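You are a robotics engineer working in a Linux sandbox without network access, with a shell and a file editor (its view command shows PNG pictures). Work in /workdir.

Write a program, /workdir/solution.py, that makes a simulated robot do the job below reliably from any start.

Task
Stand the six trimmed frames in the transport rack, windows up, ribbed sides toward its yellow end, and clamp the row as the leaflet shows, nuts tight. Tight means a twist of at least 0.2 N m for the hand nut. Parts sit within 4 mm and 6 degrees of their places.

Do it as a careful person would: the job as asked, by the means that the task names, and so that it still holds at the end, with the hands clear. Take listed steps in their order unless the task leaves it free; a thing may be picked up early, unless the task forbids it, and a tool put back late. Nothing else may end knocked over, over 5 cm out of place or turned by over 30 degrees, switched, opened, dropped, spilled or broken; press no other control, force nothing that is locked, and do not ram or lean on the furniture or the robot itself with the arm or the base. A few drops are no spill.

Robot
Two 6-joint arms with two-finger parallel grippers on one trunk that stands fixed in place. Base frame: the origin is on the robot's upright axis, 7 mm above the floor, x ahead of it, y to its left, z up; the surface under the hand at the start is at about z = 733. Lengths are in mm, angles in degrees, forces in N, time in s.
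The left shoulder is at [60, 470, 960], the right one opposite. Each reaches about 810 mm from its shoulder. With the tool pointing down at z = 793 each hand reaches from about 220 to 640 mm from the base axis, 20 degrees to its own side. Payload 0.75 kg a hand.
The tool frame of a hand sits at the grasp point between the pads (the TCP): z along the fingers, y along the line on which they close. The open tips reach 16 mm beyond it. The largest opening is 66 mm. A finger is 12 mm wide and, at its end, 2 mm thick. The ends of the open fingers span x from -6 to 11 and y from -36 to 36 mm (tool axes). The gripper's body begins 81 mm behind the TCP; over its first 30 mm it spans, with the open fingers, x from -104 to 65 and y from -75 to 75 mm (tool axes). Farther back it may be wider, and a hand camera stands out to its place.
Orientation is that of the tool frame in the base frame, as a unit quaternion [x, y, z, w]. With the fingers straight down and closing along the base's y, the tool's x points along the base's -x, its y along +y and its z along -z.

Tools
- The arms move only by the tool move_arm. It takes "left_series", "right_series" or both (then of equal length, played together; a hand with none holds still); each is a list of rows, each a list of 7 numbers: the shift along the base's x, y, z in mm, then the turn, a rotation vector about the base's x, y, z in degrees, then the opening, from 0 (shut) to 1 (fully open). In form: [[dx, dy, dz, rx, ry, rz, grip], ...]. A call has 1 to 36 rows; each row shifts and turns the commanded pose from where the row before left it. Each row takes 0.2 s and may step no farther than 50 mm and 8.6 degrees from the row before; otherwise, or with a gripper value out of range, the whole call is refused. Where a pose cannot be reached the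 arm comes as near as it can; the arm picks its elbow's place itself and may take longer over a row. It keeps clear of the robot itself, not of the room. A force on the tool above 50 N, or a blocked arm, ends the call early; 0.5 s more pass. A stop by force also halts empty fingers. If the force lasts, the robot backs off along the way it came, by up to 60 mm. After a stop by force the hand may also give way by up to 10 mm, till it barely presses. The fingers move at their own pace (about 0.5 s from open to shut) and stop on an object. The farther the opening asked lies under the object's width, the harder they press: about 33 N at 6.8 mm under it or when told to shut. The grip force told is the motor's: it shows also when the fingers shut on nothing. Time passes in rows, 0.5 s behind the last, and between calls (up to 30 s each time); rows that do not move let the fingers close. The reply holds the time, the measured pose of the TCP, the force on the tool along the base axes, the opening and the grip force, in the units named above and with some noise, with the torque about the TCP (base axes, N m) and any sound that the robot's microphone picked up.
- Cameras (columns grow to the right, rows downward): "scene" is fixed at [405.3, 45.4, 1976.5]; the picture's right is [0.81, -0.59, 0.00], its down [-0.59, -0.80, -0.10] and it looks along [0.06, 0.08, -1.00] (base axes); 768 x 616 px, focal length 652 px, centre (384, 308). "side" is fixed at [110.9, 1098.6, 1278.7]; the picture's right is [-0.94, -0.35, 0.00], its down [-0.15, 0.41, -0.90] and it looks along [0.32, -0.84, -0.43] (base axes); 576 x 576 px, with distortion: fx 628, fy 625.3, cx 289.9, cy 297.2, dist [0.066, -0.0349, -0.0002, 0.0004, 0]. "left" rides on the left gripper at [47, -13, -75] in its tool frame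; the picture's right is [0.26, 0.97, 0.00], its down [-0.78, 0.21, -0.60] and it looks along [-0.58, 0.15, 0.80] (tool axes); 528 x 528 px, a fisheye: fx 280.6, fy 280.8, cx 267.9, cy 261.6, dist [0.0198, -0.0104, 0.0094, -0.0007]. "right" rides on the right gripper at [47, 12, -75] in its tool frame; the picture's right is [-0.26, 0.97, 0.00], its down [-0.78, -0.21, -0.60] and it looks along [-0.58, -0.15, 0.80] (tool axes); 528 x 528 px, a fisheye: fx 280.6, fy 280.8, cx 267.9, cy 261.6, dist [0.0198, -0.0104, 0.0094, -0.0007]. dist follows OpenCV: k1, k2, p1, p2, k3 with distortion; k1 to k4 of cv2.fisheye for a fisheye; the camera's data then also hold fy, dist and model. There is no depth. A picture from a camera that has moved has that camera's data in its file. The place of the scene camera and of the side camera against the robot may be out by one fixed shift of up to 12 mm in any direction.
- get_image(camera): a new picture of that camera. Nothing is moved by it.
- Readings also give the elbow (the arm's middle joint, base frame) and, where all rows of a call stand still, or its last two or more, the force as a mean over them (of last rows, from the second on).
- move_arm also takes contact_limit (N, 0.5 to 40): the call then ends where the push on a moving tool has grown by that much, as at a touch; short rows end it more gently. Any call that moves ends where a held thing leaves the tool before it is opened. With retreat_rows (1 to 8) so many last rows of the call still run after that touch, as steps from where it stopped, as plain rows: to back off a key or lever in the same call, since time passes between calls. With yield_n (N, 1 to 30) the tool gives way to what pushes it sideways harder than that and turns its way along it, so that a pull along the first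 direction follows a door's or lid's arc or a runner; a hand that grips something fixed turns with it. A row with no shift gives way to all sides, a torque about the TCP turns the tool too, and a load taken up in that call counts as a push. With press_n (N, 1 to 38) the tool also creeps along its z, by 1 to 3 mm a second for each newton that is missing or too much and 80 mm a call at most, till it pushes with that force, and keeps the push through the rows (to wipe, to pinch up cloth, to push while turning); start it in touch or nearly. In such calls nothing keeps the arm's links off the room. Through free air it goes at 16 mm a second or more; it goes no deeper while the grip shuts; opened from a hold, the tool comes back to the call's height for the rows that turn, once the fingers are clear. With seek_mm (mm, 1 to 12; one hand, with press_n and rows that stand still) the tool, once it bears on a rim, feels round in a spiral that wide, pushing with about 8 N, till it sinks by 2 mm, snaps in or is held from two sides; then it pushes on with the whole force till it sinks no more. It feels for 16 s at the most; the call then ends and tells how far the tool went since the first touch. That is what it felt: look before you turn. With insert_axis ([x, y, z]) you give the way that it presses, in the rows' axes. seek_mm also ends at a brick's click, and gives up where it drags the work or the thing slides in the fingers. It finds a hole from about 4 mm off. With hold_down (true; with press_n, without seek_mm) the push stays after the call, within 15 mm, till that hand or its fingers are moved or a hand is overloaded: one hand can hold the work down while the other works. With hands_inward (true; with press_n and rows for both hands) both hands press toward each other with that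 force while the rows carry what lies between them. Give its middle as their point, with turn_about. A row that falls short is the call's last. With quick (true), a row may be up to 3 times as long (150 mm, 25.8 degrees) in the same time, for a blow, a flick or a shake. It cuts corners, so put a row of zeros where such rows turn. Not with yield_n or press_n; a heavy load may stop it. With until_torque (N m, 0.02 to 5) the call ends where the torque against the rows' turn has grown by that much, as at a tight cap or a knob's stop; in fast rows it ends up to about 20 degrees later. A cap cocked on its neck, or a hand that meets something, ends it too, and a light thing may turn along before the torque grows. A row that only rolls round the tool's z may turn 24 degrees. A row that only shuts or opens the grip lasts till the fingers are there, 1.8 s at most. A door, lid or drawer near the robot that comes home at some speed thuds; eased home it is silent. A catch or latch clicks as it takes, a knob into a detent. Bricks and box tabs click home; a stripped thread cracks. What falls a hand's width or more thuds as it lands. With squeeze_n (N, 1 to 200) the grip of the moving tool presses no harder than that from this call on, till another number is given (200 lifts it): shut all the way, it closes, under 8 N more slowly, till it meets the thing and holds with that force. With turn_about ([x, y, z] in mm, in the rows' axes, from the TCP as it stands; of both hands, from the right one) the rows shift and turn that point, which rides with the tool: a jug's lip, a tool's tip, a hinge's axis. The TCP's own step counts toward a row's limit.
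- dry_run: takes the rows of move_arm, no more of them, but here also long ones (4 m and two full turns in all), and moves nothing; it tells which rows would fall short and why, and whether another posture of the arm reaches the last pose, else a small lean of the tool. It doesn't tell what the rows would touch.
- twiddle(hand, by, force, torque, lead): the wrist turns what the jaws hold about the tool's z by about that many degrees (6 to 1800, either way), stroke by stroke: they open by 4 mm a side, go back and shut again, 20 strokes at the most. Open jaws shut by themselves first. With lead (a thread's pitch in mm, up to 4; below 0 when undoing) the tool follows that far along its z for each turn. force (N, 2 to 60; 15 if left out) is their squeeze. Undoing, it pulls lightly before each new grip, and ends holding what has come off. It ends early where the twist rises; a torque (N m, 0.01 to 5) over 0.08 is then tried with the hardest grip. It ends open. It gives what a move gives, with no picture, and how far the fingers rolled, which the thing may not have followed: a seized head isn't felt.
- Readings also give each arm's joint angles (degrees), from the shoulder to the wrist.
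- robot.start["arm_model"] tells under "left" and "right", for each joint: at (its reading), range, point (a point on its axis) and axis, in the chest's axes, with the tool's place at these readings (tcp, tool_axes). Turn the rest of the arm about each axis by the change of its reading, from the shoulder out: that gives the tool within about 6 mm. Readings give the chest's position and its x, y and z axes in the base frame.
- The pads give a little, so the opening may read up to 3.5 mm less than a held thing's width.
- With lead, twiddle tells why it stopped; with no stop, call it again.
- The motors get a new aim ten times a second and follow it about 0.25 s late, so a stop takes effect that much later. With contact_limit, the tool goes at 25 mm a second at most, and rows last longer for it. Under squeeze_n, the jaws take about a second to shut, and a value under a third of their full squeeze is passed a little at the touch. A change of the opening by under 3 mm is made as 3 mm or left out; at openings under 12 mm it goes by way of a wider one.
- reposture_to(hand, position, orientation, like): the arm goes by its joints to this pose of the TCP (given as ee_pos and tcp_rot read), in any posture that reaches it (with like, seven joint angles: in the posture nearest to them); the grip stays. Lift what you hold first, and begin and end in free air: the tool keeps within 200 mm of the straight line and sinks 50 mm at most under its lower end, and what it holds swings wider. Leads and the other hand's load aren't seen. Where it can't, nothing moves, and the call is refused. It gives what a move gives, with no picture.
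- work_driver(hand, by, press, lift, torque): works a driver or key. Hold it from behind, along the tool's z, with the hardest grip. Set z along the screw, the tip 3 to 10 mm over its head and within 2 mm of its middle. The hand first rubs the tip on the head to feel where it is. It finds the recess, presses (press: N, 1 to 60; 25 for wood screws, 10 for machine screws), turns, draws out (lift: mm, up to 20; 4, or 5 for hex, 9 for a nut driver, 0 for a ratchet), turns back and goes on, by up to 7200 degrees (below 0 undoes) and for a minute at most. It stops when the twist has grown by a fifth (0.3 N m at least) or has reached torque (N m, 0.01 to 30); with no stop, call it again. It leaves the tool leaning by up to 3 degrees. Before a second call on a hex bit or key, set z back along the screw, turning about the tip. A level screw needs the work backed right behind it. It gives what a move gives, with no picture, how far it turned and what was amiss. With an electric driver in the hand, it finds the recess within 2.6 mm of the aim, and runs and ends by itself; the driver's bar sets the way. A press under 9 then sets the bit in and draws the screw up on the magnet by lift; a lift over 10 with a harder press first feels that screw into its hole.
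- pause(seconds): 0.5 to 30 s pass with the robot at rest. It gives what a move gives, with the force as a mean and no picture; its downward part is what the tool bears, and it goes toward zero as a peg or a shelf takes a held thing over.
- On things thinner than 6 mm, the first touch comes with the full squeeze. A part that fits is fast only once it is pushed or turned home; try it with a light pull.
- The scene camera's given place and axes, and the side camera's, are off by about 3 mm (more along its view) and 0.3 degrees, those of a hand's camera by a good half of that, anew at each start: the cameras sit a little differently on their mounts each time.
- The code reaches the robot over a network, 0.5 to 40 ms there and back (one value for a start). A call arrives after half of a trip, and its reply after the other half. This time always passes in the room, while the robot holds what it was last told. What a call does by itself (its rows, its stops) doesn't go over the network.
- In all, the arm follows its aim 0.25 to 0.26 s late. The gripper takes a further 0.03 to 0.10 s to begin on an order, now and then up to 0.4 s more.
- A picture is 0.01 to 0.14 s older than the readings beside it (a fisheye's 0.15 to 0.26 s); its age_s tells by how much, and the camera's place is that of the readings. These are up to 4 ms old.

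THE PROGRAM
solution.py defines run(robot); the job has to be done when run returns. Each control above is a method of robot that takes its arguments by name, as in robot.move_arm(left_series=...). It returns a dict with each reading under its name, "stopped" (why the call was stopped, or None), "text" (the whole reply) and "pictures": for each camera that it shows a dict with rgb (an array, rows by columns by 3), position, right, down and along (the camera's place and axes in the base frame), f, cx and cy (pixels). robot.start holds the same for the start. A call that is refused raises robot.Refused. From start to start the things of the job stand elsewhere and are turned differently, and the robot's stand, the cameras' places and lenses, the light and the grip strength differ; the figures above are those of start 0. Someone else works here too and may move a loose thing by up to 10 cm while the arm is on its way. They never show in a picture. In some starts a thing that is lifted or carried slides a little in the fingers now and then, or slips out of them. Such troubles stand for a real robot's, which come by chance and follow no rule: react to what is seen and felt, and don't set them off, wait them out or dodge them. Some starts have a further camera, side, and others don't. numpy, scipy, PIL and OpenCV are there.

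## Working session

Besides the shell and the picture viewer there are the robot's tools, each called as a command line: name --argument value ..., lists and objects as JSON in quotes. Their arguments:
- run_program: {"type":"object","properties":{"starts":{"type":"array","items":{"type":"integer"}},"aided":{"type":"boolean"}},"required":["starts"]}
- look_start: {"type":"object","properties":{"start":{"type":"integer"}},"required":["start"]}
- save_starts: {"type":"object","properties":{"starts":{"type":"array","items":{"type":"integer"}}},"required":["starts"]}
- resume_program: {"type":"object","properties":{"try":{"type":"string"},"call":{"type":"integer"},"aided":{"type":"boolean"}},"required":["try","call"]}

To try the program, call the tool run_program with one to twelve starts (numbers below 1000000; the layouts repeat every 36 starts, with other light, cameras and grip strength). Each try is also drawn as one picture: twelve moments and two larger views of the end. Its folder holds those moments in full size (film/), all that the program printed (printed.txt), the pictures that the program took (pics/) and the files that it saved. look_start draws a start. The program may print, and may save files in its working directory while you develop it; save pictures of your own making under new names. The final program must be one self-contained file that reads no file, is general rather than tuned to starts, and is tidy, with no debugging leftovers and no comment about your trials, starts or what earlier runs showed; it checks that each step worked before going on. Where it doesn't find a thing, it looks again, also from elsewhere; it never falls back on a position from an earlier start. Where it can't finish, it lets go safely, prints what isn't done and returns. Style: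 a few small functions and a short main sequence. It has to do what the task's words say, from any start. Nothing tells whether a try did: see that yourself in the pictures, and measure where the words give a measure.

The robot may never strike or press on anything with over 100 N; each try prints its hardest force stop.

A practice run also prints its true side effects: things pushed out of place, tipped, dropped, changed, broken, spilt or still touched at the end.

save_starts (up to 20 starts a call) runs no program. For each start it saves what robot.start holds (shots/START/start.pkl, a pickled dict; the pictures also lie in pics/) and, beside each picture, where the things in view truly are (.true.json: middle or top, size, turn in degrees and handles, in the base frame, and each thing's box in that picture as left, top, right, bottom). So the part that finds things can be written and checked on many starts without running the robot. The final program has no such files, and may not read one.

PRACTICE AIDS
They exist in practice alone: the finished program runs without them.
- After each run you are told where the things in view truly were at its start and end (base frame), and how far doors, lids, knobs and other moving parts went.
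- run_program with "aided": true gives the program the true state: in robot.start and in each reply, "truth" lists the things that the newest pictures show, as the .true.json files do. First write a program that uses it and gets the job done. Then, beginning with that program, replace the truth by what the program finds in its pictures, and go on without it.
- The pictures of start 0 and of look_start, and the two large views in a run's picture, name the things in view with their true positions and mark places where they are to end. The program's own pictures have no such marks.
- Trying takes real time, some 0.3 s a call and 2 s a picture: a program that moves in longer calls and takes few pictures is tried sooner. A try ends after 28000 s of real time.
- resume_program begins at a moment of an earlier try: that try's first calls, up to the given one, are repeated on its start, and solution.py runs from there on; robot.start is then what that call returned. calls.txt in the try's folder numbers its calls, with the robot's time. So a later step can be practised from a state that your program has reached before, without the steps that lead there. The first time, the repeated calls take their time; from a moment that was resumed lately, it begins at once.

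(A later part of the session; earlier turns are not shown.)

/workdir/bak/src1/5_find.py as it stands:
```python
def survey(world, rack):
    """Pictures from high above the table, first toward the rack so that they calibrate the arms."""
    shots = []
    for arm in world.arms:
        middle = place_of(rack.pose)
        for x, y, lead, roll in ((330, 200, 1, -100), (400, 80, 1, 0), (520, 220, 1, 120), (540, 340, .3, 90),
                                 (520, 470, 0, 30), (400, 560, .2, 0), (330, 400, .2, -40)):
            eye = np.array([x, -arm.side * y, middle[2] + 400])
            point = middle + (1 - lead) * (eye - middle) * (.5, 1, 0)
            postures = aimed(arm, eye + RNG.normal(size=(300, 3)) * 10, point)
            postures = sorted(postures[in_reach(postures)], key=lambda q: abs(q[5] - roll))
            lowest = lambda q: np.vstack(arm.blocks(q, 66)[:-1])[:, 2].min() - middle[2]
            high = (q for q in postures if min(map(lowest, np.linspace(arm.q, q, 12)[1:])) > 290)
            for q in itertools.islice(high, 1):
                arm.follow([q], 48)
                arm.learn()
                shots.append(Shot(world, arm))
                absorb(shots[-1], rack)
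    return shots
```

```bash
cd /workdir; cat src/3_arm.py
```

```text
# ---------------------------------------------------------------- arms

ELBOW, FOREARM, HAND = np.array([59.55, 0, 300]), 300, 199.7
JOINT_LOW, JOINT_HIGH = np.array([-100, -70, 29, -162, 16, -163]), np.array([110, 65, 160, 162, 118, 163])
LEVERS = np.array([10, 10, 7, 5, 5, 3])
MOUNTS = {"left": pose((46.18, -13.83, -74.85), (-31.16, -23.94, 72.45)),
          "right": pose((46.74, 12.96, -75.0), (-25.66, -33.36, 100.8))}


def wedge(front, back, step):
    """Points on a block that tapers between two rectangles (x0, x1, y0, y1, z)."""
    u, v, w = skin(np.array([*back[0:3:2], back[4]]), np.array([*back[1:4:2], front[4]]), step).T
    x0, x1, y0, y1, z = np.outer(front, 1 - w) + np.outer(back, w)
    return np.c_[x0 + u * (x1 - x0), y0 + v * (y1 - y0), z]


FINGER = [wedge((-6, 6, 0, 2, 16), (-13, 13, 1, 11, -8), 5),
          wedge((-13, 13, 1, 11, -8), (-28, 28, 5, 28, -46), 10),
          wedge((-29, 29, 5, 29, -48), (-26, 26, 6, 27, -72), 14)]
PALM = [wedge((-21, 21, -75, 75, -73), (-21, 21, -75, 75, -102), 15),
        wedge((-30, 30, -26, 26, -102), (-25, 25, -30, 30, -220), 20),
        wedge((-104, -30, -23, 23, -99), (-114, -30, -23, 23, -150), 16)]
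CAMERA = wedge((-13, 13, -13, 13, -1), (-13, 13, -13, 13, -26), 14)
LIMBS = [wedge((-25, 25, -30, 30, 60), (-25, 90, -35, 35, 325), 40),
         wedge((-22, 22, -30, 30, 0), (-22, 22, -30, 30, 300), 24)]


def fingers(opening):
    return [(part + Y * opening / 2) * (1, side, 1) for part in FINGER for side in (-1, 1)]


class Arm:
    """Kinematics and motion. Joint angles are true ones unless they are called read."""

    def __init__(self, world, name):
        self.world, self.name, self.side = world, name, -1 if name == "left" else 1
        self.shoulder, self.mount = np.array([60, -470 * self.side, 960]), MOUNTS[name]
        self.joint_error = self.depends_on = world.unknowns([.7, .7, .7, 2.5, 2.5, 2.5])
        self.mount_error = world.unknowns([2, 2, 2.5, .2, .2, .2])
        self.lag, self.heading, self.held, self.jaws = np.zeros(6), np.zeros(6), None, 66
        self.note(world.robot.start)
        self.command, self.wanted = self.fk(self.read), self.read

    def links(self, q):
        q1, q2, q3, q4, q5, q6 = np.moveaxis(q, -1, 0)
        upper = pose(self.shoulder) @ turn(Z, self.side * q1) @ turn(Y, q2)
        fore = upper @ pose(ELBOW) @ turn(Y, q3) @ turn(Z, self.side * q4)
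        return upper, fore, fore @ pose(FOREARM * Z) @ turn(Y, q5) @ turn(Z, self.side * q6) @ pose(HAND * Z)

    def fk(self, q):
        return self.links(q)[2]

    def ik(self, M):
        x, y, z = np.moveaxis(place_of(M) - HAND * M[..., :3, 2] - self.shoulder, -1, 0)
        upper, crank = norm(ELBOW), np.arctan2(ELBOW[0], ELBOW[2])
        bend = np.arccos(np.clip((x * x + y * y + z * z - upper ** 2 - FOREARM ** 2) / (2 * upper * FOREARM), -1, 1))
        lean = np.arctan2(np.hypot(x, y), z) - np.arctan2(FOREARM * np.sin(bend), upper + FOREARM * np.cos(bend))
        W = turn(Y, -np.degrees(lean + bend)) @ turn(Z, -np.degrees(np.arctan2(y, x))) @ M
        angles = (np.arctan2(y, x), lean - crank, bend + crank, np.arctan2(W[..., 1, 2], W[..., 0, 2]),
                  np.arccos(W[..., 2, 2].clip(-1, 1)), np.arctan2(W[..., 2, 1], -W[..., 2, 0]))
        return np.degrees(np.stack(angles, -1)) * [self.side, 1, 1, self.side, 1, self.side]

    @property
    def offsets(self):
        return self.world.state[self.joint_error]

    @property
    def q(self):
        return self.read + self.offsets

    @property
    def tool(self):
        return self.fk(self.q)

    @property
    def other(self):
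        return next(arm for arm in self.world.arms if arm is not self)

    def frame(self, state):
        return self.fk(self.read + state[..., self.joint_error])

    def blocks(self, q, opening):
        """The arm as convex clouds of points: fingers first, the upper arm last."""
        upper, fore, tool = self.links(q)
        hand = fingers(opening) + PALM + [apply(self.mount, CAMERA)]
        return [apply(tool, part) for part in hand] + [apply(fore, LIMBS[1]), apply(upper, LIMBS[0])]

    def note(self, reply):
        spin = Rotation.from_quat(reply[self.name + "_tcp_rot"]).as_rotvec(degrees=True)
        self.read = self.ik(pose(reply[self.name + "_ee_pos"], spin))
        self.opening, self.torque = reply[self.name + "_opening"], np.array(reply[self.name + "_ft_torque"])

    def softness(self, read):
        """How far each joint sags under the arm's weight, and how far it trails by friction."""
        upper, fore, tool = self.links(read + np.vstack([np.zeros(6), np.eye(6)]) * .01)
        height = place_of(fore)[:, 2] / 300 + .65 * fore[:, 2, 2] + .167 * tool[:, 2, 2]
        load = (height[0] - height[1:]) / np.radians(.01)
        band = np.array([.16, .55 + .44 * abs(load[1]), .36, .14, .2, .15])
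        return load * [0, 1.05, .6, 2.7, 1.2, 0] + self.lag, band

    def rows_to(self, read, heading, quick=False):
        """Rows that bring the joints to these angles when they come from this side."""
        sag, band = self.softness(read)
        aim = self.fk(read - sag + band * heading)
        step = np.r_[place_of(aim - self.command), spin_of(aim @ inv(self.command))]
        count = 1 + int(max(norm(step[:3]) / 48, norm(step[3:]) / 8.4) / (3 if quick else 1))
        step = np.r_[(step[:3] / count).round(1), (step[3:] / count).round(2)]
        origin = place_of(self.command)
        self.command = pose(origin + count * step[:3], count * step[3:]) @ pose(-origin) @ self.command
        self.wanted, self.heading = read, heading
        return [[*step.tolist(), self.jaws / 66]] * count

    def still(self, count):
        return [[0, 0, 0, 0, 0, 0, self.jaws / 66]] * count

    def resync(self):
        """Make the commanded pose known, with the arm resting where it is."""
        read = self.read - self.softness(self.read)[0]
        self.command = self.fk(read)
        self.note(self.world.robot.reposture_to(
            hand=self.name, position=place_of(self.command).tolist(), like=np.insert(read, 2, 0).tolist(),
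            orientation=Rotation.from_matrix(self.command[:3, :3]).as_quat().tolist()))
        self.wanted, self.heading = self.read, np.zeros(6)

    def learn(self):
        """In free air: take what the last move fell short by into account."""
        self.lag = np.clip(self.lag + .7 * (self.read - self.wanted) * abs(self.heading), -1.5, 1.5)
        self.wanted = self.read

    def grip(self, opening):
        """Relax the joints, then move the fingers."""
        if opening != self.jaws:
            rows = self.rows_to(self.read, np.zeros(6))
            self.jaws = float(opening)
            play({self: rows + self.still(3)})
            self.wanted = self.read


def in_reach(q, slack=0):
    return ((q > JOINT_LOW - slack) & (q < JOINT_HIGH + slack)).all(-1)


def play(series, **options):
    """Play the rows of one arm, or of both together."""
    world = next(iter(series)).world
    for first in range(0, max(map(len, series.values())), 36):
        batch = {arm.name + "_series": rows[first:first + 36] for arm, rows in series.items()}
        reply = world.robot.move_arm(**batch, **options)
        for arm in world.arms:
            arm.note(reply)
            if reply["stopped"]:
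                arm.resync()
        if reply["stopped"]:
            raise Trouble(reply["stopped"])


def follow(paths, pace, **options):
    """Take each arm through its joint angles at so many mm a row; slow moves take up the slack first."""
    series, quick = {arm: [] for arm in paths}, pace > 40
    for goals in zip(*paths.values()):
        starts = np.array([arm.wanted for arm in paths])
        ways = np.subtract(goals, [arm.offsets for arm in paths]) - starts
        headings, count = np.sign(ways) * (abs(ways) > .02), 1 + int(norm(ways * LEVERS, axis=1).max() / pace)
        slack = pace < 20 and (headings != [arm.heading for arm in paths]).any()
        for share in np.arange(0 if slack else 1, count + 1) / count:
            steps = [arm.rows_to(*aim, quick) for arm, *aim in zip(paths, starts + share * ways, headings)]
            for arm, rows in zip(paths, steps):
                series[arm] += rows + arm.still(max(map(len, steps)) - len(rows))
    play({arm: rows + arm.still(1) for arm, rows in series.items()}, quick=quick, **options)


class Rider:
    """A pose that rides with one or both hands and is moved by them."""

    def __init__(self, M, *arms):
        self.holds = {arm: inv(M) @ arm.tool for arm in arms}

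    def miss(self, M, points):
        """How far its points are from where they would be at M, each as the nearest hand tells."""
        told = np.array([apply(arm.tool @ inv(hold), points) for arm, hold in self.holds.items()])
        nearest = np.argmin([norm(points - place_of(hold), axis=1) for hold in self.holds.values()], axis=0)
        return told[nearest, np.arange(len(points))] - apply(M, points)

    def glide(self, M, pace=12):
        starts = {arm: arm.fk(arm.wanted + arm.offsets) @ inv(hold) for arm, hold in self.holds.items()}
        count = 1 + int(max(np.dot(gap(start, M), (1, 2)) for start in starts.values()) / max(10, pace / 2))
        paths = {arm: arm.ik(line(starts[arm], M, count) @ hold) for arm, hold in self.holds.items()}
        if not in_reach(np.vstack(list(paths.values())), slack=6).all():
            raise Trouble("an arm does not reach that far")
        follow(paths, pace)

    def settle(self, M, within, points=np.zeros((1, 3))):
        """In free air: creep up to M until the points are so near to where they belong."""
        for attempt in range(8):
            self.glide(M)
            for arm in self.holds:
                arm.learn()
            if norm(self.miss(M, points) * (1, 1, .5), axis=1).max() < within + .1 * attempt:
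                break
```

```bash
cd /workdir; cat src/4_vision.py src/5_find.py
```

```text
# ---------------------------------------------------------------- what is believed, and pictures

JITTER = np.array([.3, .3, .3, .08, .08, .08])


class World:
    """The robot, the things, and a Gaussian belief about everything that is not known exactly."""

    def __init__(self, robot):
        self.robot, self.things, self.colours = robot, [], COLOURS.copy()
        self.state, self.cov = np.zeros(0), np.zeros((0, 0))
        self.height = self.depends_on = self.unknowns([10])
        self.scene_error = self.unknowns([6, 6, 8, .3, .3, .3])
        self.jitter = self.unknowns(JITTER)
        self.arms = [Arm(self, "left"), Arm(self, "right")]

    def unknowns(self, sigma):
        index = len(self.state) + np.arange(len(sigma))
        self.state, self.cov = np.pad(self.state, (0, len(sigma))), np.pad(self.cov, (0, len(sigma)))
        self.reset(index, sigma)
        return index

    def reset(self, index, sigma):
        self.state[index] = self.cov[index] = self.cov[:, index] = 0
        self.loosen(index, sigma)

    def loosen(self, index, sigma):
        self.cov[index, index] += np.square(sigma) + 1e-8

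    def frame(self, state):
        """The table top."""
        return pose((740 + state[..., self.height]) * Z)

    @property
    def table(self):
        return self.frame(self.state)

    def all(self, kind):
        return [thing for thing in self.things if thing.kind == kind]

    def solids(self, without=None):
        fixed = [(SHAPES["table"], self.table), (SHAPES["platform"], pose())]
        return fixed + [(thing.shape, thing.pose) for thing in self.things if thing is not without]


class Thing:
    """A rigid thing that rests on the table or rides on the rack or in a hand."""

    def __init__(self, world, kind, M, sigma):
        self.world, self.kind, self.error, self.seat = world, kind, world.unknowns(sigma), None
        self.put(M, world, sigma)
        world.things.append(self)

    def put(self, M, carrier, sigma):
        self.carrier, self.local = carrier, inv(carrier.frame(self.world.state)) @ M
        self.freedom, self.depends_on = np.sign(sigma), np.r_[self.error, carrier.depends_on]
        self.pivot = place_of(self.local) * (carrier not in self.world.arms)
        self.shape = SHAPES["squashed pad" if self.kind == "pad" and carrier in self.world.arms else self.kind]
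        self.world.reset(self.error, sigma)

    def doubt(self, shift, angle):
        self.world.loosen(self.error, self.freedom * np.repeat([shift, angle], 3))

    def frame(self, state):
        error = pose(self.pivot + state[..., self.error[:3]], state[..., self.error[3:]]) @ pose(-self.pivot)
        return self.carrier.frame(state) @ error @ self.local

    @property
    def pose(self):
        return self.frame(self.world.state)


class Shot:
    """A picture with its lens and the arms' postures."""

    def __init__(self, world, arm=None):
        name = arm.name if arm else "scene"
        data = world.robot.get_image(camera=name)["pictures"][name]
        self.world, self.arm, self.rgb = world, arm, np.float32(data["rgb"])
        self.focal, self.centre = np.array([data["f"], data.get("fy", data["f"])]), np.array([data["cx"], data["cy"]])
        self.bulge = [*data["dist"][::-1], 1] if arm else None
        self.told = pose(data["position"], spin_of(np.transpose([data["right"], data["down"], data["along"]])))
        self.postures = {one: (one.read, one.opening) for one in world.arms}

    def frame(self, state):
        if self.arm:
            error = state[..., self.arm.mount_error]
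            nominal = self.arm.fk(self.postures[self.arm][0] + state[..., self.arm.joint_error]) @ self.arm.mount
        else:
            error, nominal = state[..., self.world.scene_error], self.told
        error = error + state[..., self.world.jitter]
        return nominal @ pose(error[..., :3], error[..., 3:])

    @property
    def pose(self):
        return self.frame(self.world.state)

    def project(self, points):
        """Pixels of points in the camera's frame."""
        radius = np.hypot(points[..., 0], points[..., 1]) + 1e-9
        angle = np.arctan2(radius, points[..., 2]).clip(0, 1.5)
        size = angle * np.polyval(self.bulge, angle ** 2) if self.arm else np.tan(angle)
        return self.centre + self.focal * points[..., :2] * (size / radius)[..., None]

    def pixels(self, points):
        return self.project(apply(inv(self.pose), points))

    def clear_view(self):
        """1 where neither an arm nor the rim of the lens is in the way."""
        mask = np.full(self.rgb.shape[:2], not self.arm, np.uint8)
        cv2.circle(mask, self.centre.astype(int).tolist(), 295, 1, -1)
        for arm, (read, opening) in self.postures.items():
            for block in arm.blocks(read + arm.offsets, opening):
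                local = apply(inv(self.pose), block)
                local = local[(unit(local)[:, 2] > .4) & (local[:, 2] > 12)]
                if len(local):
                    cv2.fillConvexPoly(mask, cv2.convexHull(np.int32(self.project(local))), 0)
        return cv2.erode(mask, np.ones((11, 11)), borderValue=0)


def lookup(image, pixels):
    flat = np.float32(pixels).reshape(-1, 2)
    rows = np.pad(flat, ((0, 512 - len(flat) % 512), (0, 0))).reshape(-1, 512, 2)
    values = cv2.remap(image, rows, None, cv2.INTER_LINEAR).reshape(-1, *image.shape[2:])
    return values[:len(flat)].reshape(pixels.shape[:-1] + image.shape[2:])


def first_hit(solids, eye, points):
    """Depth and paint of what is seen from the eye toward each point."""
    rays = unit(points - eye)
    depth, paint = np.full(len(rays), 1e5), np.full(len(rays), WALL)
    for shape, M in solids:
        new_depth, new_paint = shape.hit((eye - place_of(M)) @ M[:3, :3], rays @ M[:3, :3])
        depth, paint = np.minimum(depth, new_depth), np.where(new_depth < depth, new_paint, paint)
    return depth, paint


def visible_edges(thing, eye, solids):
    """Edge points of a thing that lie between two paints: places, sideways steps, both paints."""
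    M = thing.pose
    local_eye = (eye - place_of(M)) @ M[:3, :3]
    points, along = thing.shape.edges(local_eye, np.clip(norm(local_eye) / 55, 2, 7))
    distance = norm(points - local_eye, axis=1)
    aside = np.cross(along, unit(points - local_eye))
    steep, aside = norm(aside, axis=1) > .2, unit(aside) * (distance[:, None] / 280).clip(0, 2)
    probes = apply(M, np.vstack([points, points + aside, points - aside]))
    depth, paint = (v.reshape(3, -1) for v in first_hit(solids, eye, probes))
    keep = steep & (depth[0] > distance - .5) & (paint[1] != paint[2])
    return points[keep], aside[keep], paint[1:, keep]


class Outline:
    """The edges of one thing as one picture should show them."""

    def __init__(self, shot, thing, mask, solids):
        world, self.shot, self.thing = shot.world, shot, thing
        points, aside, paints = visible_edges(thing, place_of(shot.pose), solids)
        here, beside = (shot.pixels(apply(thing.pose, p)) for p in (points, points + aside))
        keep = lookup(mask, here) > 0
        self.points, self.normals, self.paints = points[keep], unit(beside - here)[keep], paints[:, keep]
        a, b = world.colours[self.paints]
        self.contrast = unit(unit(a) - unit(b) + (a - b) / norm(a + b, axis=1, keepdims=True))
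        self.shiny = (self.paints == STEEL).any(0)
        camera = np.r_[shot.arm.joint_error, shot.arm.mount_error] if shot.arm else world.scene_error
        self.index = np.unique(np.r_[camera, thing.depends_on, world.jitter])

    def pixels(self, state):
        return self.shot.project(apply(inv(self.shot.frame(state)) @ self.thing.frame(state), self.points))

    def slopes(self, state):
        """How far each edge moves across itself, in pixels, per unit of each unknown."""
        result = np.zeros((len(self.points), len(state)))
        moved = self.pixels(state + .01 * np.eye(len(state))[self.index]) - self.pixels(state)
        result[:, self.index] = (moved * self.normals).sum(2).T / .01
        return result

    def strength(self, image, pixels, width):
        step = lookup(image, pixels + width * self.normals) - lookup(image, pixels - width * self.normals)
        return np.where(self.shiny, .6 * norm(step, axis=-1), (step * self.contrast).sum(-1))

    def match(self, image, state, reach):
        """For each edge point: how far off the picture's edge lies, and whether there is one."""
        shifts = np.arange(-reach - 1, reach + 1.1, .5)
        profile = self.strength(image, self.pixels(state) + shifts[:, None, None] * self.normals, 1)
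        peaks = profile[2:-2] * (profile[2:-2] >= np.maximum(profile[1:-3], profile[3:-1]))
        best = (peaks * np.exp(-.5 * (shifts[2:-2, None] / reach) ** 2)).argmax(0) + 2
        before, peak, after = (profile[best + d, np.arange(len(best))] for d in (-2, 0, 2))
        return shifts[best] + np.clip(.5 * (after - before) / (2 * peak - before - after).clip(1e-6), -.5, .5), peaks.max(0) > 6

    def hunt(self):
        """Shift the belief to where the blurred picture fits best, by a narrowing random search."""
        world, index = self.shot.world, self.index
        slopes = self.slopes(world.state)
        spread = np.sqrt(((slopes @ world.cov) * slopes).sum(1).mean())
        root = world.cov[:, index] @ inv(np.linalg.cholesky(world.cov[np.ix_(index, index)])).T
        best, scale = np.zeros((1, len(index))), 1.2
        while scale * spread > 1:
            blur = np.clip(scale * spread / 3, 1, 6)
            draws = best[RNG.integers(len(best), size=1500)] + scale * RNG.normal(size=(1500, len(index)))
            draws = np.vstack([best, draws])
            image = cv2.GaussianBlur(self.shot.rgb, (0, 0), blur)
            fit = np.tanh(self.strength(image, self.pixels(world.state + draws @ root.T), blur) / 40).mean(1)
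            best, scale = draws[np.argsort(.001 * (draws ** 2).sum(1) - fit)[:12]], scale * .55
        world.state = world.state + root @ best[0]


def outlines_of(shot, things):
    mask, solids = shot.clear_view(), shot.world.solids()
    return [o for o in (Outline(shot, thing, mask, solids) for thing in things) if len(o.points) >= 10]


def fit_edges(world, outlines, image, prior, reach):
    """One robust Kalman step from the prior; returns the covariance that goes with it."""
    slopes = np.vstack([o.slopes(world.state) for o in outlines])
    miss, found = np.hstack([o.match(image, world.state, reach) for o in outlines])
    trust = found * np.concatenate([np.full(len(o.points), 1 / (.5 + len(o.points) / 120)) for o in outlines])
    target, left = miss + slopes @ (world.state - prior), miss
    for _ in range(5):
        weighted = slopes.T * trust / (1 + (3 * left / reach) ** 2)
        cov = np.linalg.solve(np.eye(len(prior)) + world.cov @ weighted @ slopes, world.cov)
        step = cov @ weighted @ target
        left = target - slopes @ step
    world.state = prior + step
    return (cov + cov.T) / 2


def absorb(shot, *focus):
    """Improve the belief by a picture; returns for each thing in view the share of edges that fit."""
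    world = shot.world
    world.reset(world.jitter, JITTER)
    for thing in world.things:
        thing.doubt(.12, .04)
    prior, image = world.state.copy(), cv2.GaussianBlur(shot.rgb, (0, 0), .7)
    for thing in focus:
        for outline in outlines_of(shot, [thing]):
            outline.hunt()
    fits, outlines, cov = {}, outlines_of(shot, world.things), world.cov
    for reach in (5, 3, 2, 2):
        if not outlines:
            world.state, cov = prior, world.cov
            break
        cov = fit_edges(world, outlines, image, prior, reach)
        if reach == 5:
            outlines = outlines_of(shot, world.things)
            continue
        for outline in outlines:
            miss, found = outline.match(image, world.state, 4)
            fits[outline.thing] = np.mean(found & (abs(miss) < 1.3))
        outlines = [outline for outline in outlines if fits[outline.thing] > .35]
    world.cov = cov
    return fits


# ---------------------------------------------------------------- finding the things

AWAY = np.array([-45., -20, 100, 0, 90, 0])
LOOKOUTS = [((330, 560), (330, 480), -60), ((470, 620), (470, 560), 0), ((490, 540), (490, 500), 40),
            ((470, 460), (470, 440), 80), ((490, 380), (490, 380), 120), ((470, 300), (470, 320), 60),
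            ((320, 380), (330, 340), -40), ((330, 200), (460, 0), -100), ((400, 90), (460, 0), 0),
            ((520, 210), (540, 60), 120)]


def lookout(arm, eye, target, roll):
    """A posture in which the camera looks down on the table from above all things."""
    table = place_of(arm.world.table)
    postures = aimed(arm, table + (*eye, 400) + RNG.normal(size=(400, 3)) * 8, table + (*target, 0))
    postures = sorted(postures[in_reach(postures)], key=lambda q: abs(q[5] - roll))
    high = (q for q in postures if all(np.vstack(arm.blocks(on_way, 66)[:-1])[:, 2].min() > table[2] + 290
                                       for on_way in np.linspace(arm.q, q, 10)[1:]))
    return next(high, arm.q)


def survey(world):
    """Pictures of the whole table: by the scene camera, then by both hands as they sweep over it."""
    follow({arm: [AWAY] for arm in world.arms}, 50)
    shots = [Shot(world)]
    for views in zip(LOOKOUTS, LOOKOUTS[::-1]):
        follow({arm: [lookout(arm, *view)] for arm, view in zip(world.arms, views)}, 60)
        for arm in world.arms:
            arm.learn()
            shots.append(Shot(world, arm))
    return shots
```

```bash
cd /workdir; cat src/6_paths.py src/7_grasps.py
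```

```text
# ---------------------------------------------------------------- free space, paths and views

PARKED = np.array([-45., -20, 100, 0, 90, 0])


class Space:
    """The room that an arm has, as it is believed now."""

    def __init__(self, arm, without=None):
        self.arm, self.solids = arm, arm.world.solids(without or arm.held)
        corners = np.array([apply(M, shape.corners) for shape, M in self.solids])
        self.low, self.high = corners.min(1) - 45, corners.max(1) + 45
        self.other = cKDTree(np.vstack(arm.other.blocks(arm.other.q, arm.other.opening)))
        self.load = apply(inv(arm.tool) @ arm.held.pose, arm.held.shape.points) if arm.held else np.zeros((0, 3))

    def around(self, points):
        """The least distance of these points from all things, 45 mm at most."""
        points, least = points[points[:, 2] < self.high[:, 2].max()], 45
        inside = ((points > self.low[:, None]) & (points < self.high[:, None])).all(2)
        for (shape, M), near in zip(self.solids, inside):
            if near.any():
                least = min(least, shape.distance((points[near] - place_of(M)) @ M[:3, :3]).min())
        return least

    def clearance(self, q, opening=None):
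        points = np.vstack(self.arm.blocks(q, opening or self.arm.opening) + [apply(self.arm.fk(q), self.load)])
        return min(self.around(points), self.other.query(points[::4], distance_upper_bound=80)[0].min() - 35)

    def clear_body(self, q):
        return self.around(np.vstack(self.arm.blocks(q, 46)[4:])) > 5


def route(arm, goal):
    """Joint angles to pass through on a free way to the goal, found by growing a tree from each end."""
    space, ends = Space(arm), np.array([arm.q, goal])
    tight, places = np.array([space.clearance(q) - 1 for q in ends]), place_of(arm.fk(ends))
    attempt = 0

    def free(a, b):
        share, length = 0, abs(b - a) @ [11, 11, 8, 5, 6, 3] + 1e-6
        while share < 1:
            q = a + share * (b - a)
            away = (norm(places - place_of(arm.fk(q)), axis=1) - attempt / 2).clip(0)
            spare = space.clearance(q) - min(18, *(tight + .12 * away))
            if spare < 0:
                return False
            share += (8 + spare) / length
        return True

    def shortened(path):
        last = next(k for k in range(len(path) - 1, 0, -1) if k == 1 or free(path[0], path[k]))
        return [path[last]] + (shortened(path[last:]) if last < len(path) - 1 else [])

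    if tight[1] < -2 or not in_reach(goal, slack=4):
        raise Trouble(f"the {arm.name} arm has no room at its goal")
    if free(*ends):
        return [goal]
    trees = [[ends[0]]], [[goal]]
    for attempt in range(1500):
        mine, theirs = trees[attempt % 2], trees[1 - attempt % 2]
        branch = mine[int(len(mine) * RNG.random() ** .6)]
        M, size = arm.fk(branch[-1]), RNG.uniform(15, 130)
        way = Z * RNG.uniform(0, 2) + (unit(arm.shoulder - place_of(M)) + RNG.normal(size=3)) * RNG.random() ** 2
        q = arm.ik(pose(size * unit(way)) @ M) + RNG.normal(size=6) * size / 8 * (RNG.random() < attempt / 600)
        if in_reach(q, slack=2) and free(q, branch[-1]):
            mine.append(branch + [q])
            partner = min(theirs, key=lambda path: norm(path[-1] - q) * RNG.random() / len(path))
            if free(partner[-1], q):
                path = mine[-1] + partner[::-1]
                return shortened(path[::-1] if attempt % 2 else path)
    raise Trouble(f"the {arm.name} arm finds no free way")


def travel(arm, goal):
    if abs(goal - arm.q).max() > 1:
        for q in route(arm, goal):
            arm.follow([q], 24 if arm.held else 42)
        arm.learn()


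def aimed(arm, eyes, point):
    """Postures, rolled at random, in which the camera sees the point past the fingers from these places."""
    x, y, z = unit(point - eyes).T
    sight = pose(eyes) @ turn(Z, np.degrees(np.arctan2(y, x))) @ turn(Y, np.degrees(np.arccos(z)))
    return arm.ik(sight @ turn(Z, RNG.uniform(0, 360, len(eyes))) @ turn(X, -22) @ inv(arm.mount))


def best_view(arm, thing, point, taken):
    """The worth and posture of a good view of the thing near the point, unlike the sight lines taken."""
    sights = unit(RNG.normal(size=(4000, 3)) + .5 * Z)
    distance = RNG.uniform(150, 480, len(sights))
    eyes = point + sights * distance[:, None]
    postures, likeness = aimed(arm, eyes, point), np.max(abs(sights @ np.transpose([.7 * Z, *taken])), axis=1)
    worth = in_reach(postures) * (sights[:, 2] > .1) * np.sqrt(1 - likeness.clip(.5) ** 2) / distance
    worth /= 1 + norm(postures - arm.q, axis=1) / 600
    space, views = Space(arm), [(0, arm.q)]
    for k in np.argsort(-worth)[:np.count_nonzero(worth)]:
        if len(views) > 12 or worth[k] < max(view[0] for view in views):
            break
        if space.clearance(postures[k], 66) > 25:
            edges = apply(thing.pose, visible_edges(thing, eyes[k], space.solids)[0])
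            alone = visible_edges(thing, eyes[k], [(thing.shape, thing.pose)])[0]
            unhidden = space.other.query(np.linspace(edges, eyes[k], 16), distance_upper_bound=16)[0].min(0) > 15
            views.append((worth[k] * unhidden.sum() / max(1, len(alone)), postures[k]))
    return max(views, key=lambda view: view[0])


def inspect(thing, count, point=None):
    """Look at a thing from several sides with the free hands; returns how well it fits, 0 to 1."""
    world, taken, fits = thing.world, [], []
    point = apply(thing.pose, thing.shape.corners).mean(0) if point is None else point
    for _ in range(count):
        views = [(*best_view(arm, thing, point, taken), arm) for arm in world.arms if not arm.held]
        worth, posture, arm = max(views, key=lambda view: view[0])
        travel(arm, posture)
        if arm.jaws < 66:
            arm.grip(66)
        shot = Shot(world, arm)
        fits.append(absorb(shot, thing).get(thing, 0))
        taken.append(unit(place_of(shot.pose) - point))
    return np.mean(fits)


# ---------------------------------------------------------------- grasps and stopovers

SPARE = 6


def grasps(point, closing, approach, width, tilts, cost=0, leans=(0,)):
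    """Tool poses in a thing's frame, tilted about the closing line, with their widths and costs."""
    base = pose(point, spin_of(np.transpose([np.cross(closing, approach), closing, approach])))
    return [(base @ turn(X, lean) @ turn(Y, tilt) @ pose(-9 * Z, roll * Z), width, cost + (tilt / 70) ** 2 + abs(lean) / 12)
            for tilt, lean, roll in itertools.product(tilts, leans, (0, 180))]


def fitting(kind, *families):
    """Those grasps in which the open hand is clear of the thing itself."""
    body, distance = np.vstack(PALM + [apply(mount, CAMERA) for mount in MOUNTS.values()]), SHAPES[kind].distance
    good = [(M, width, cost) for M, width, cost in itertools.chain(*families) if distance(apply(M, body)).min() > 6
            and distance(apply(M, np.vstack(fingers(width + SPARE) + fingers(width + 2 * SPARE)))).min() > 1.5]
    return [np.array(column) for column in zip(*good)]


SWEEP = range(-60, 61, 10)
GRASPS = {
    "frame": fitting("frame", *[grasps((x, 67, -10), Z, -Y, 16, SWEEP, abs(x) / 40) for x in (-60, -35, 0, 25, 62)],
                     *[grasps((x, 68, -s * 3 - 10), Y, s * Z, 14.5, SWEEP, 1 + abs(x) / 60)
                       for x in (-35, 0, 25) for s in (-1, 1)]),
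    "pad": fitting("pad", grasps((0, 0, 33), X, -Z, 20, SWEEP),
                   grasps((0, 80, 37), X, -unit(Y + Z), 20, range(-30, 41, 10))),
    "tube": fitting("tube", *[grasps(z * Z, Y, -Z, 20, range(0, 91, 10), (68 - z) / 100) for z in (68, 40, 0)]),
    "bar": fitting("bar", *[grasps((x, 0, 3), Y, -Z, 30, SWEEP, abs(x) / 25, (-20, 0, 20)) for x in range(-60, 61, 20)]),
    "nut": fitting("nut", grasps(2.5 * Z, Y, -Z, 30, range(0, 71, 5))),
}
ROUND = turn(Z, np.arange(0, 360, 15))
SYMMETRIES = {"frame": pose()[None], "pad": pose(spin=180 * np.array([0 * X, X, Y, Z])), "bar": turn(Z, [0, 180]),
              "tube": np.vstack([ROUND, ROUND @ turn(X, 180)]), "nut": ROUND}
BACK_OFF = pose(-45 * Z)


def strain(q):
    """The cost of a posture: a stretched arm is less exact."""
    return np.where(in_reach(q), 12 / (q[..., 2] - 22).clip(1) + (q[..., 3] / 200) ** 2 + (q[..., 5] / 190) ** 6, np.inf)


class Stop:
    """A pose of a thing, and what it costs each arm to take or leave it there with each grasp."""

    def __init__(self, thing, M, rise, care=4):
        self.kind, self.care = thing.kind, care
        self.tools = M @ SYMMETRIES[thing.kind] @ GRASPS[thing.kind][0][:, None]
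        needed = np.array([self.tools, self.tools @ BACK_OFF, pose(rise * Z) @ self.tools])
        self.cost = np.array([strain(arm.ik(needed)).max(0) for arm in thing.world.arms])
        self.cost += GRASPS[thing.kind][2][:, None] / 2 + 1
        self.checked = set()

    def tool(self, hand, grasp):
        return self.tools[grasp, self.cost[hand, grasp].argmin()]

    def check(self, space, hand, grasp):
        """Add the cost of a narrow place to this choice; False if that was done before."""
        choice, tool = (hand, grasp, self.cost[hand, grasp].argmin()), self.tool(hand, grasp)
        if choice in self.checked:
            return False
        self.checked.add(choice)
        room, opening = 45, GRASPS[self.kind][1][grasp] + SPARE
        for back in (0, 20, 45):
            if room > 0:
                q = space.arm.ik(tool @ pose(-back * Z))
                body = np.vstack(space.arm.blocks(q, opening)[4:])
                room = min(room, space.clearance(q, opening) - .5, space.around(body) - 5)
        self.cost[choice] += max(0, self.care / (room + 1) - len(self.checked) / 100) if room > 0 else np.inf
        return True


def resting(kind, way):
    """The pose of a thing that rests on the table's origin, turned this way."""
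    return pose(-apply(way, SHAPES[kind].corners)[:, 2].min() * Z) @ way


def stopovers(thing, space, count):
    """Poses in which the thing stands upright on free table, amid the places where things were found."""
    world, upright = thing.world, resting(thing.kind, turn(X, 90 * (thing.kind == "frame")))
    places = RNG.uniform((200, -550, 0), (700, 600, 0), (20 * count, 3))
    poses = world.table @ pose(places) @ turn(Z, RNG.uniform(0, 360, len(places))) @ upright
    poses = poses[(world.area.find_simplex(apply(poses, thing.shape.corners)[..., :2]) >= 0).all(1)]
    return itertools.islice((M for M in poses if space.around(apply(M, thing.shape.points)) > 22), count)


def cheapest_legs(cost):
    """The cheapest one to three legs (from, to, hold) from stop 0 to stop 1, given cost[stop, hold]."""
    spent, trails, best = np.where(np.arange(len(cost)), np.inf, 0), [[]] * len(cost), (np.inf, None)
    for _ in range(3):
        taken = spent[:, None] + cost
        source, left = taken.argmin(0), taken.min(0) + cost
        trails = [trails[source[hold]] + [(source[hold], stop, hold)] for stop, hold in enumerate(left.argmin(1))]
        spent = left.min(1)
        if spent[1] < best[0]:
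            best = spent[1], trails[1]
    return best[1]


def next_leg(thing, seat):
    """The next carry toward the seat: arm, grasp in the thing's frame, opening, and where to."""
    arms = thing.world.arms
    spaces, above_table = [Space(arm, thing) for arm in arms], Space(arms[0], thing)
    above_table.high[0] = -np.inf
    for space in spaces:
        space.other = cKDTree(np.vstack(space.arm.other.blocks(PARKED, 66)))
    stops = [Stop(thing, thing.pose, 45), Stop(thing, seat.pose, seat.depth + 20)]
    stops += [Stop(thing, M, 45, care=0) for M in stopovers(thing, above_table, 250)]
    cost = np.array([stop.cost.min(2) for stop in stops])
    while legs := cheapest_legs(cost.reshape(len(stops), -1)):
        ends = sorted((stop, *divmod(hold, cost.shape[2])) for *pair, hold in legs for stop in pair)
        fresh = next((end for end in ends if stops[end[0]].check(spaces[end[1]], *end[1:])), None)
        if fresh is None:
            goal, (hand, grasp) = stops[legs[0][1]], divmod(legs[0][2], cost.shape[2])
            hold = inv(thing.pose) @ stops[0].tool(hand, grasp)
            end = goal.tool(hand, grasp) @ inv(hold)
            target = Seat(seat.base, end, seat.depth) if goal is stops[1] else Seat(thing.world, end, 0)
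            return arms[hand], hold, GRASPS[thing.kind][1][grasp], target
        cost[fresh] = stops[fresh[0]].cost[fresh[1:]].min()
    raise Trouble(f"there is no way to take the {thing.kind} to its place")


class Seat:
    """A pose on the rack or the table, entered from above over some depth."""

    def __init__(self, base, M, depth):
        self.world, self.base, self.depth = getattr(base, "world", base), base, depth
        self.local = inv(base.frame(self.world.state)) @ M

    @property
    def pose(self):
        return self.base.frame(self.world.state) @ self.local


def seats_of(rack):
    """The leaflet's steps in their order: the kind of part and its seat."""
    ribs_to_yellow, bar_z = turn(Z, 90) @ turn(X, 90), FLOOR + 158
    steps = [("frame", pose((x, 0, FLOOR + 75)) @ ribs_to_yellow, WALLS - FLOOR) for x in range(-105, 106, 42)]
    steps += [("pad", pose((s * 138.2, 0, FLOOR + .7), s * 4.5 * Y) @ pose(45 * Z), WALLS - FLOOR) for s in (-1, 1)]
    steps += [("tube", pose((x, 0, FLOOR + 78)), STUD_TOP - FLOOR) for x in (-STUD_X, STUD_X)]
    steps += [("bar", pose(bar_z * Z), STUD_TOP - bar_z)]
    steps += [("nut", pose((x, 0, STUD_TOP + 5)), 3) for x in (-STUD_X, STUD_X)]
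    return [(kind, Seat(rack, rack.pose @ M, depth)) for kind, M, depth in steps]
```

```bash
cd /workdir; cat src/8_skills.py src/hook.py src/exp2.py dev/fake.py dev/t2.py dev/ed.py
```

```text
# ---------------------------------------------------------------- taking and putting

ON_TABLE, IN_HAND, IN_RACK = [2, 2, 0, 0, 0, 1.5], [1.5, 1.5, 1.5, 2, 4, 2], [1.5, 1.5, 3, 1.5, 1.5, 1]


def hold_of(arm):
    return inv(arm.held.pose) @ arm.tool


def roomy_opening(arm, thing, tool, width):
    """The opening that leaves the fingers most room, on their inner and their outer sides."""
    space = Space(arm, thing)
    return max(width + np.arange(SPARE, 21, 2), key=lambda opening: min(
        (opening - width) / 2, 1 + space.around(apply(tool, np.vstack(fingers(opening))) + 8 * Z)))


def pick(arm, thing, hold, width):
    travel(arm.other, PARKED)
    arm.grip(roomy_opening(arm, thing, thing.pose @ hold, width))
    travel(arm, arm.ik(thing.pose @ hold @ BACK_OFF))
    absorb(Shot(arm.world, arm), thing)
    arm.settle(thing.pose @ hold @ pose(-24 * Z), within=1.5)
    arm.settle(thing.pose @ hold, within=1.2)
    arm.grip(0)
    log('gripped', arm.opening, place_of(inv(thing.pose) @ arm.tool) - place_of(hold))
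    if arm.opening < 4:
        raise Trouble(f"the fingers missed the {thing.kind}")
    thing.put(thing.pose, arm, IN_HAND)
    arm.held = thing
    arm.glide(pose(45 * Z) @ arm.tool, 8)
    log('lifted', arm.read - arm.wanted, place_of(arm.fk(arm.read) - arm.fk(arm.wanted)))
    arm.learn()
    absorb(Shot(arm.world, arm), thing)


def above(arm, seat, height):
    return pose(height * Z) @ seat.pose @ hold_of(arm)


def lower(arm, seat):
    thing = arm.held
    foot = thing.shape.corners[np.argsort(apply(seat.pose, thing.shape.corners)[:, 2])[:4]]
    arm.settle(above(arm, seat, seat.depth + 9), within=2)
    arm.settle(above(arm, seat, seat.depth + 4), apply(inv(hold_of(arm)), foot))
    log('hover', place_of(thing.pose - seat.pose), spin_of(thing.pose @ inv(seat.pose)))
    for height in sorted({max(seat.depth - 10, -3), -3}, reverse=True):
        arm.glide(above(arm, seat, height), 4 if seat.depth < 50 or height > 0 else 12)
        log('down', height, place_of(thing.pose - seat.pose), spin_of(thing.pose @ inv(seat.pose)), arm.read - arm.wanted)
        if (thing.pose - seat.pose)[2, 3] > max(height, 0) + 5:
            return False
    return True


def let_go(arm, width, sigma):
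    thing, M = arm.held, arm.held.pose
    arm.grip(roomy_opening(arm, thing, arm.tool, width))
    thing.put(M, arm.world, sigma)
    arm.held = None
    arm.glide(arm.tool @ BACK_OFF)
    arm.learn()


def put_down(arm, seat, opening):
    thing = arm.held
    travel(arm, arm.ik(above(arm, seat, seat.depth + 18)))
    for attempt in range(3):
        thing.doubt(1, 2)
        if seat.depth and thing.kind != "pad":
            inspect(thing, 2)
        absorb(Shot(arm.world, arm), thing)
        log('in hand', arm.world.state[thing.error])
        if lower(arm, seat):
            break
        arm.glide(above(arm, seat, seat.depth + 18))
    if thing.kind != 'nut' or not seat.depth:
        let_go(arm, opening, IN_RACK)


import pickle, time, os, traceback
np.set_printoptions(suppress=True,precision=2,linewidth=200)
NAMES={'transport rack':('rack',(0,0,-95)),'trimmed frame':('frame',(7,0,0)),'foam pad':('pad',(0,0,0)),'spacer tube':('tube',(0,0,0)),'hold-down bar':('bar',(0,0,0)),'hand nut':('nut',(0,0,0)),'peg board':('board',(0,0,-20)),'leaflet':('leaflet',(0,-28,0))}
class Dev: n=0; calls=0; truth=[]; all={}; t0=time.time(); time=0; rt=0; reply=None; f=None; save=True
def log(*a):
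    if Dev.f is None: Dev.f=open('log.txt','w')
    print('[%d %.0fs %.0f/%.0f]'%(Dev.calls,Dev.time,Dev.rt,time.time()-Dev.t0),*a,file=Dev.f,flush=True)
def true_pose(t):
    k,o=NAMES[t['name']]; M=pose(t['centre'])@turn(Z,t.get('yaw',0))@turn(X,t.get('tilt',0))@pose(o)
    return k,(M@turn(X,63) if k=='leaflet' else M)
class Proxy:
    def __init__(s,r): s.r=r; s.start=r.start; s.Refused=r.Refused; s.see(r.start)
    def see(s,r):
        if r.get('truth') and r.get('pictures'):
            Dev.truth=[t for t in r['truth'] if t['name'] in NAMES and abs(t['centre'][1])<750]
            for t in Dev.truth: Dev.all[t['name'],tuple(t['centre'])]=t
    def __getattr__(s,n):
        f=getattr(s.r,n)
        def g(**k):
            t=time.time(); r=f(**k); Dev.rt+=time.time()-t; Dev.calls+=1; Dev.time=r.get('time',Dev.time); s.see(r)
            if n!='get_image': Dev.reply=r
            extra={k:v for k,v in r.items() if not k.startswith(('left','right','chest')) and k not in('time','text','pictures','truth') and v}
            if extra: log('REPLY',extra)
            return r
        return g
def terr(thing):
    c=[(norm(place_of(M-thing.pose)),i,M,t) for i,t in enumerate(Dev.truth) for k,M in [true_pose(t)] if k==thing.kind]
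    if not c or min(c)[0]>60: return None
    _,_,M,t=min(c); return np.r_[place_of(thing.pose@inv(pose(NAMES[t['name']][1])))-t['centre'],spin_of(thing.pose@inv(M))].round(1)
def draw(shot,name,arms=False):
    im=cv2.resize((255*(shot.rgb[:,:,::-1]/255)**.7).astype(np.uint8),None,fx=2,fy=2,interpolation=cv2.INTER_CUBIC)
    for o in outlines_of(shot,shot.world.things):
        miss,found=o.match(cv2.GaussianBlur(shot.rgb,(0,0),.7),shot.world.state,4)
        for p,ok in zip(o.pixels(shot.world.state),found&(abs(miss)<1.3)):
            x,y=np.round((p+.5)*2-1).astype(int); im[y:y+2,x:x+2]=(0,255,255) if ok else (0,0,255)
    m=cv2.resize(shot.clear_view(),None,fx=2,fy=2); im[cv2.morphologyEx(m,cv2.MORPH_GRADIENT,np.ones((2,2)))>0]=(255,0,255)
    cv2.imwrite(name+'.jpg',im,[1,88])
_absorb=absorb
def absorb(shot,*focus):
    before=[t.pose for t in focus]; fits=_absorb(shot,*focus); Dev.n+=1; name='v%03d'%Dev.n
    if Dev.save: draw(shot,name)
    log(name,shot.arm.name if shot.arm else 'scene',' '.join('%s%s%d'%('*'*(t in focus),t.kind[:2],min(9,10*f)) for t,f in fits.items()),*[x for t,b in zip(focus,before) for x in('d%d moved %.1f %.1f'%(norm(place_of(shot.pose-t.pose)),*gap(b,t.pose)),'err',terr(t))])
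    return fits
def checkpoint(world,tag=''):
    r=world.robot; world.robot=None; pickle.dump(dump(world),open('ck%d.pkl'%Dev.calls,'wb')); world.robot=r; log('checkpoint',tag)
import io
class Pk(pickle.Pickler):
    def persistent_id(s,o): return o.__name__ if isinstance(o,type) and globals().get(o.__name__) is o and o.__module__==__name__ else None
class Un(pickle.Unpickler):
    def persistent_load(s,n): return globals()[n]
def dump(o): b=io.BytesIO(); Pk(b).dump(o); return b.getvalue()
def undump(f): return Un(io.BytesIO(pickle.load(open(f,'rb')))).load()
def run(robot):
  try:
    robot=Proxy(robot); world=World(robot)
    for arm in world.arms: arm.resync()
    follow({arm:[arm.ik(pose(Z*(1080-arm.tool[2,3]))@arm.tool)] for arm in world.arms},50)
    shots=survey(world)
    for s in shots: s.rgb=np.uint8(s.rgb); log(s.arm and s.postures[s.arm][0],place_of(s.pose))
    world.robot=None; pickle.dump(dump((world,shots,list(Dev.all.values()))),open('survey.pkl','wb'))
  except Exception: log(traceback.format_exc()); print(traceback.format_exc()[-800:])
import sys,glob,json,pickle,os
src=''.join(open(f).read() for f in sorted(glob.glob('/workdir/src/[1-9]_*.py')))+open('/workdir/src/hook.py').read()
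open('/tmp/fake_src.py','w').write(src); exec(compile(src,'/tmp/fake_src.py','exec'))
def log(*a): pass
class FR:
    def __init__(s,i): s.start=pickle.load(open(f'/workdir/shots/{i}/start.pkl','rb')); s.t=0
def play(self,rows,**k):
    self.world.robot.t+=.2*len(rows)+.5*(1+len(rows)//36); self.read=self.wanted; self.opening=max(self.jaws,16)
def fake_world(i):
    w=World(FR(i)); th={}
    for f in glob.glob(f'/workdir/shots/{i}/pics/*.true.json'):
        for t in json.load(open(f))['things']:
            if t['name'] in NAMES and abs(t['centre'][1])<750: th[t['name'],tuple(t['centre'])]=true_pose(t)
    w.state[w.height]=[M for k,M in th.values() if k=='rack'][0][2,3]-740
    for k,M in th.values(): Thing(w,k,M,[1,1,0,0,0,1])
    w.area=Delaunay(np.vstack([apply(t.pose,t.shape.corners)[:,:2] for t in w.things]))
    for a in w.arms: a.read=a.wanted=PARKED; a.command=a.fk(PARKED)
    return w
if __name__=='__main__':
  Arm.play=play
  class Shot:
    def __init__(s,w,arm=None): s.pose=arm.tool@arm.mount
  def absorb(shot,*f): return {t:1 for t in f}
  for st in eval(sys.argv[1]):
    w=fake_world(st); out=[]; t0=time.time()
    for i,(kind,seat) in enumerate(seats_of(w.all('rack')[0])):
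        thing=min((t for t in w.all(kind) if t.seat is None),key=lambda t:(inv(seat.base.pose)@t.pose)[0,3]//2000*1000*(kind=='frame')+norm(place_of(t.pose-seat.pose)))
        o=kind[:2]+':'
        try:
          for leg in range(4):
            arm,hold,width,target=next_leg(thing,seat); T=target.pose@hold
            o+=arm.name[0].upper()+'%d'%np.degrees(np.arccos(-T[2,2]*.999999))+('v' if abs(T[2,1])>.7 else 'l' if abs(T[2,1])>.2 else '')+('@%d'%abs((hold@pose(9*Z))[0,3]*1.001) if kind in('bar','frame') else '')
            if len(sys.argv)>2: pick(arm,thing,hold,width); put_down(arm,target,width); arm.held=None
            thing.put(target.pose,w,ON_TABLE)
            if target.depth: break
        except Trouble as e: o+='XXX'+str(e)[-9:]
        for a in w.arms: a.held=None
        thing.put(seat.pose@(pose(-45*Z)@turn(Y,4.5*(13-2*i))@pose(45*Z) if kind=='pad' else pose()),w,ON_TABLE); thing.seat=i; out.append(o)
    print(st,' '.join(out),'%.0fs %.0f'%(time.time()-t0,w.robot.t),flush=True)
import sys; sys.argv=['x']
exec(open('fake.py').read().split("if __name__")[0])
w=World(FR(9))
for a in w.arms: a.read=AWAY; print(a.tool[:3,3])
for views in zip(LOOKOUTS, LOOKOUTS[::-1]):
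    Q=[lookout(a,*v) for a,v in zip(w.arms,views)]
    d=min(cKDTree(np.vstack(w.arms[0].blocks(w.arms[0].q+s*(Q[0]-w.arms[0].q),66))).query(np.vstack(w.arms[1].blocks(w.arms[1].q+s*(Q[1]-w.arms[1].q),66)))[0].min() for s in np.linspace(0,1,6))
    print(Q[0].round(),Q[1].round(),round(d),[(q==a.q).all() for q,a in zip(Q,w.arms)])
    for a,q in zip(w.arms,Q): a.read=q
for i in range(36):
    w=World(FR(i)); print(i,[(a.tool[:3,3].round(),bool(in_reach(a.ik(pose(Z*(1080-a.tool[2,3]))@a.tool)))) for a in w.arms], w.robot.start['pictures']['scene']['position'],np.round(w.robot.start['pictures']['scene']['along'],2))
def rep(f,*pairs):
    f='/workdir/src/'+f; s=open(f).read()
    for a,b in zip(pairs[::2],pairs[1::2]):
        assert s.count(a)==1,(s.count(a),a); s=s.replace(a,b)
    open(f,'w').write(s)
def between(f,a,b,new):
    f='/workdir/src/'+f; s=open(f).read(); i=s.index(a); j=s.index(b,i+1) if b else len(s); open(f,'w').write(s[:i]+new+s[j:])
```

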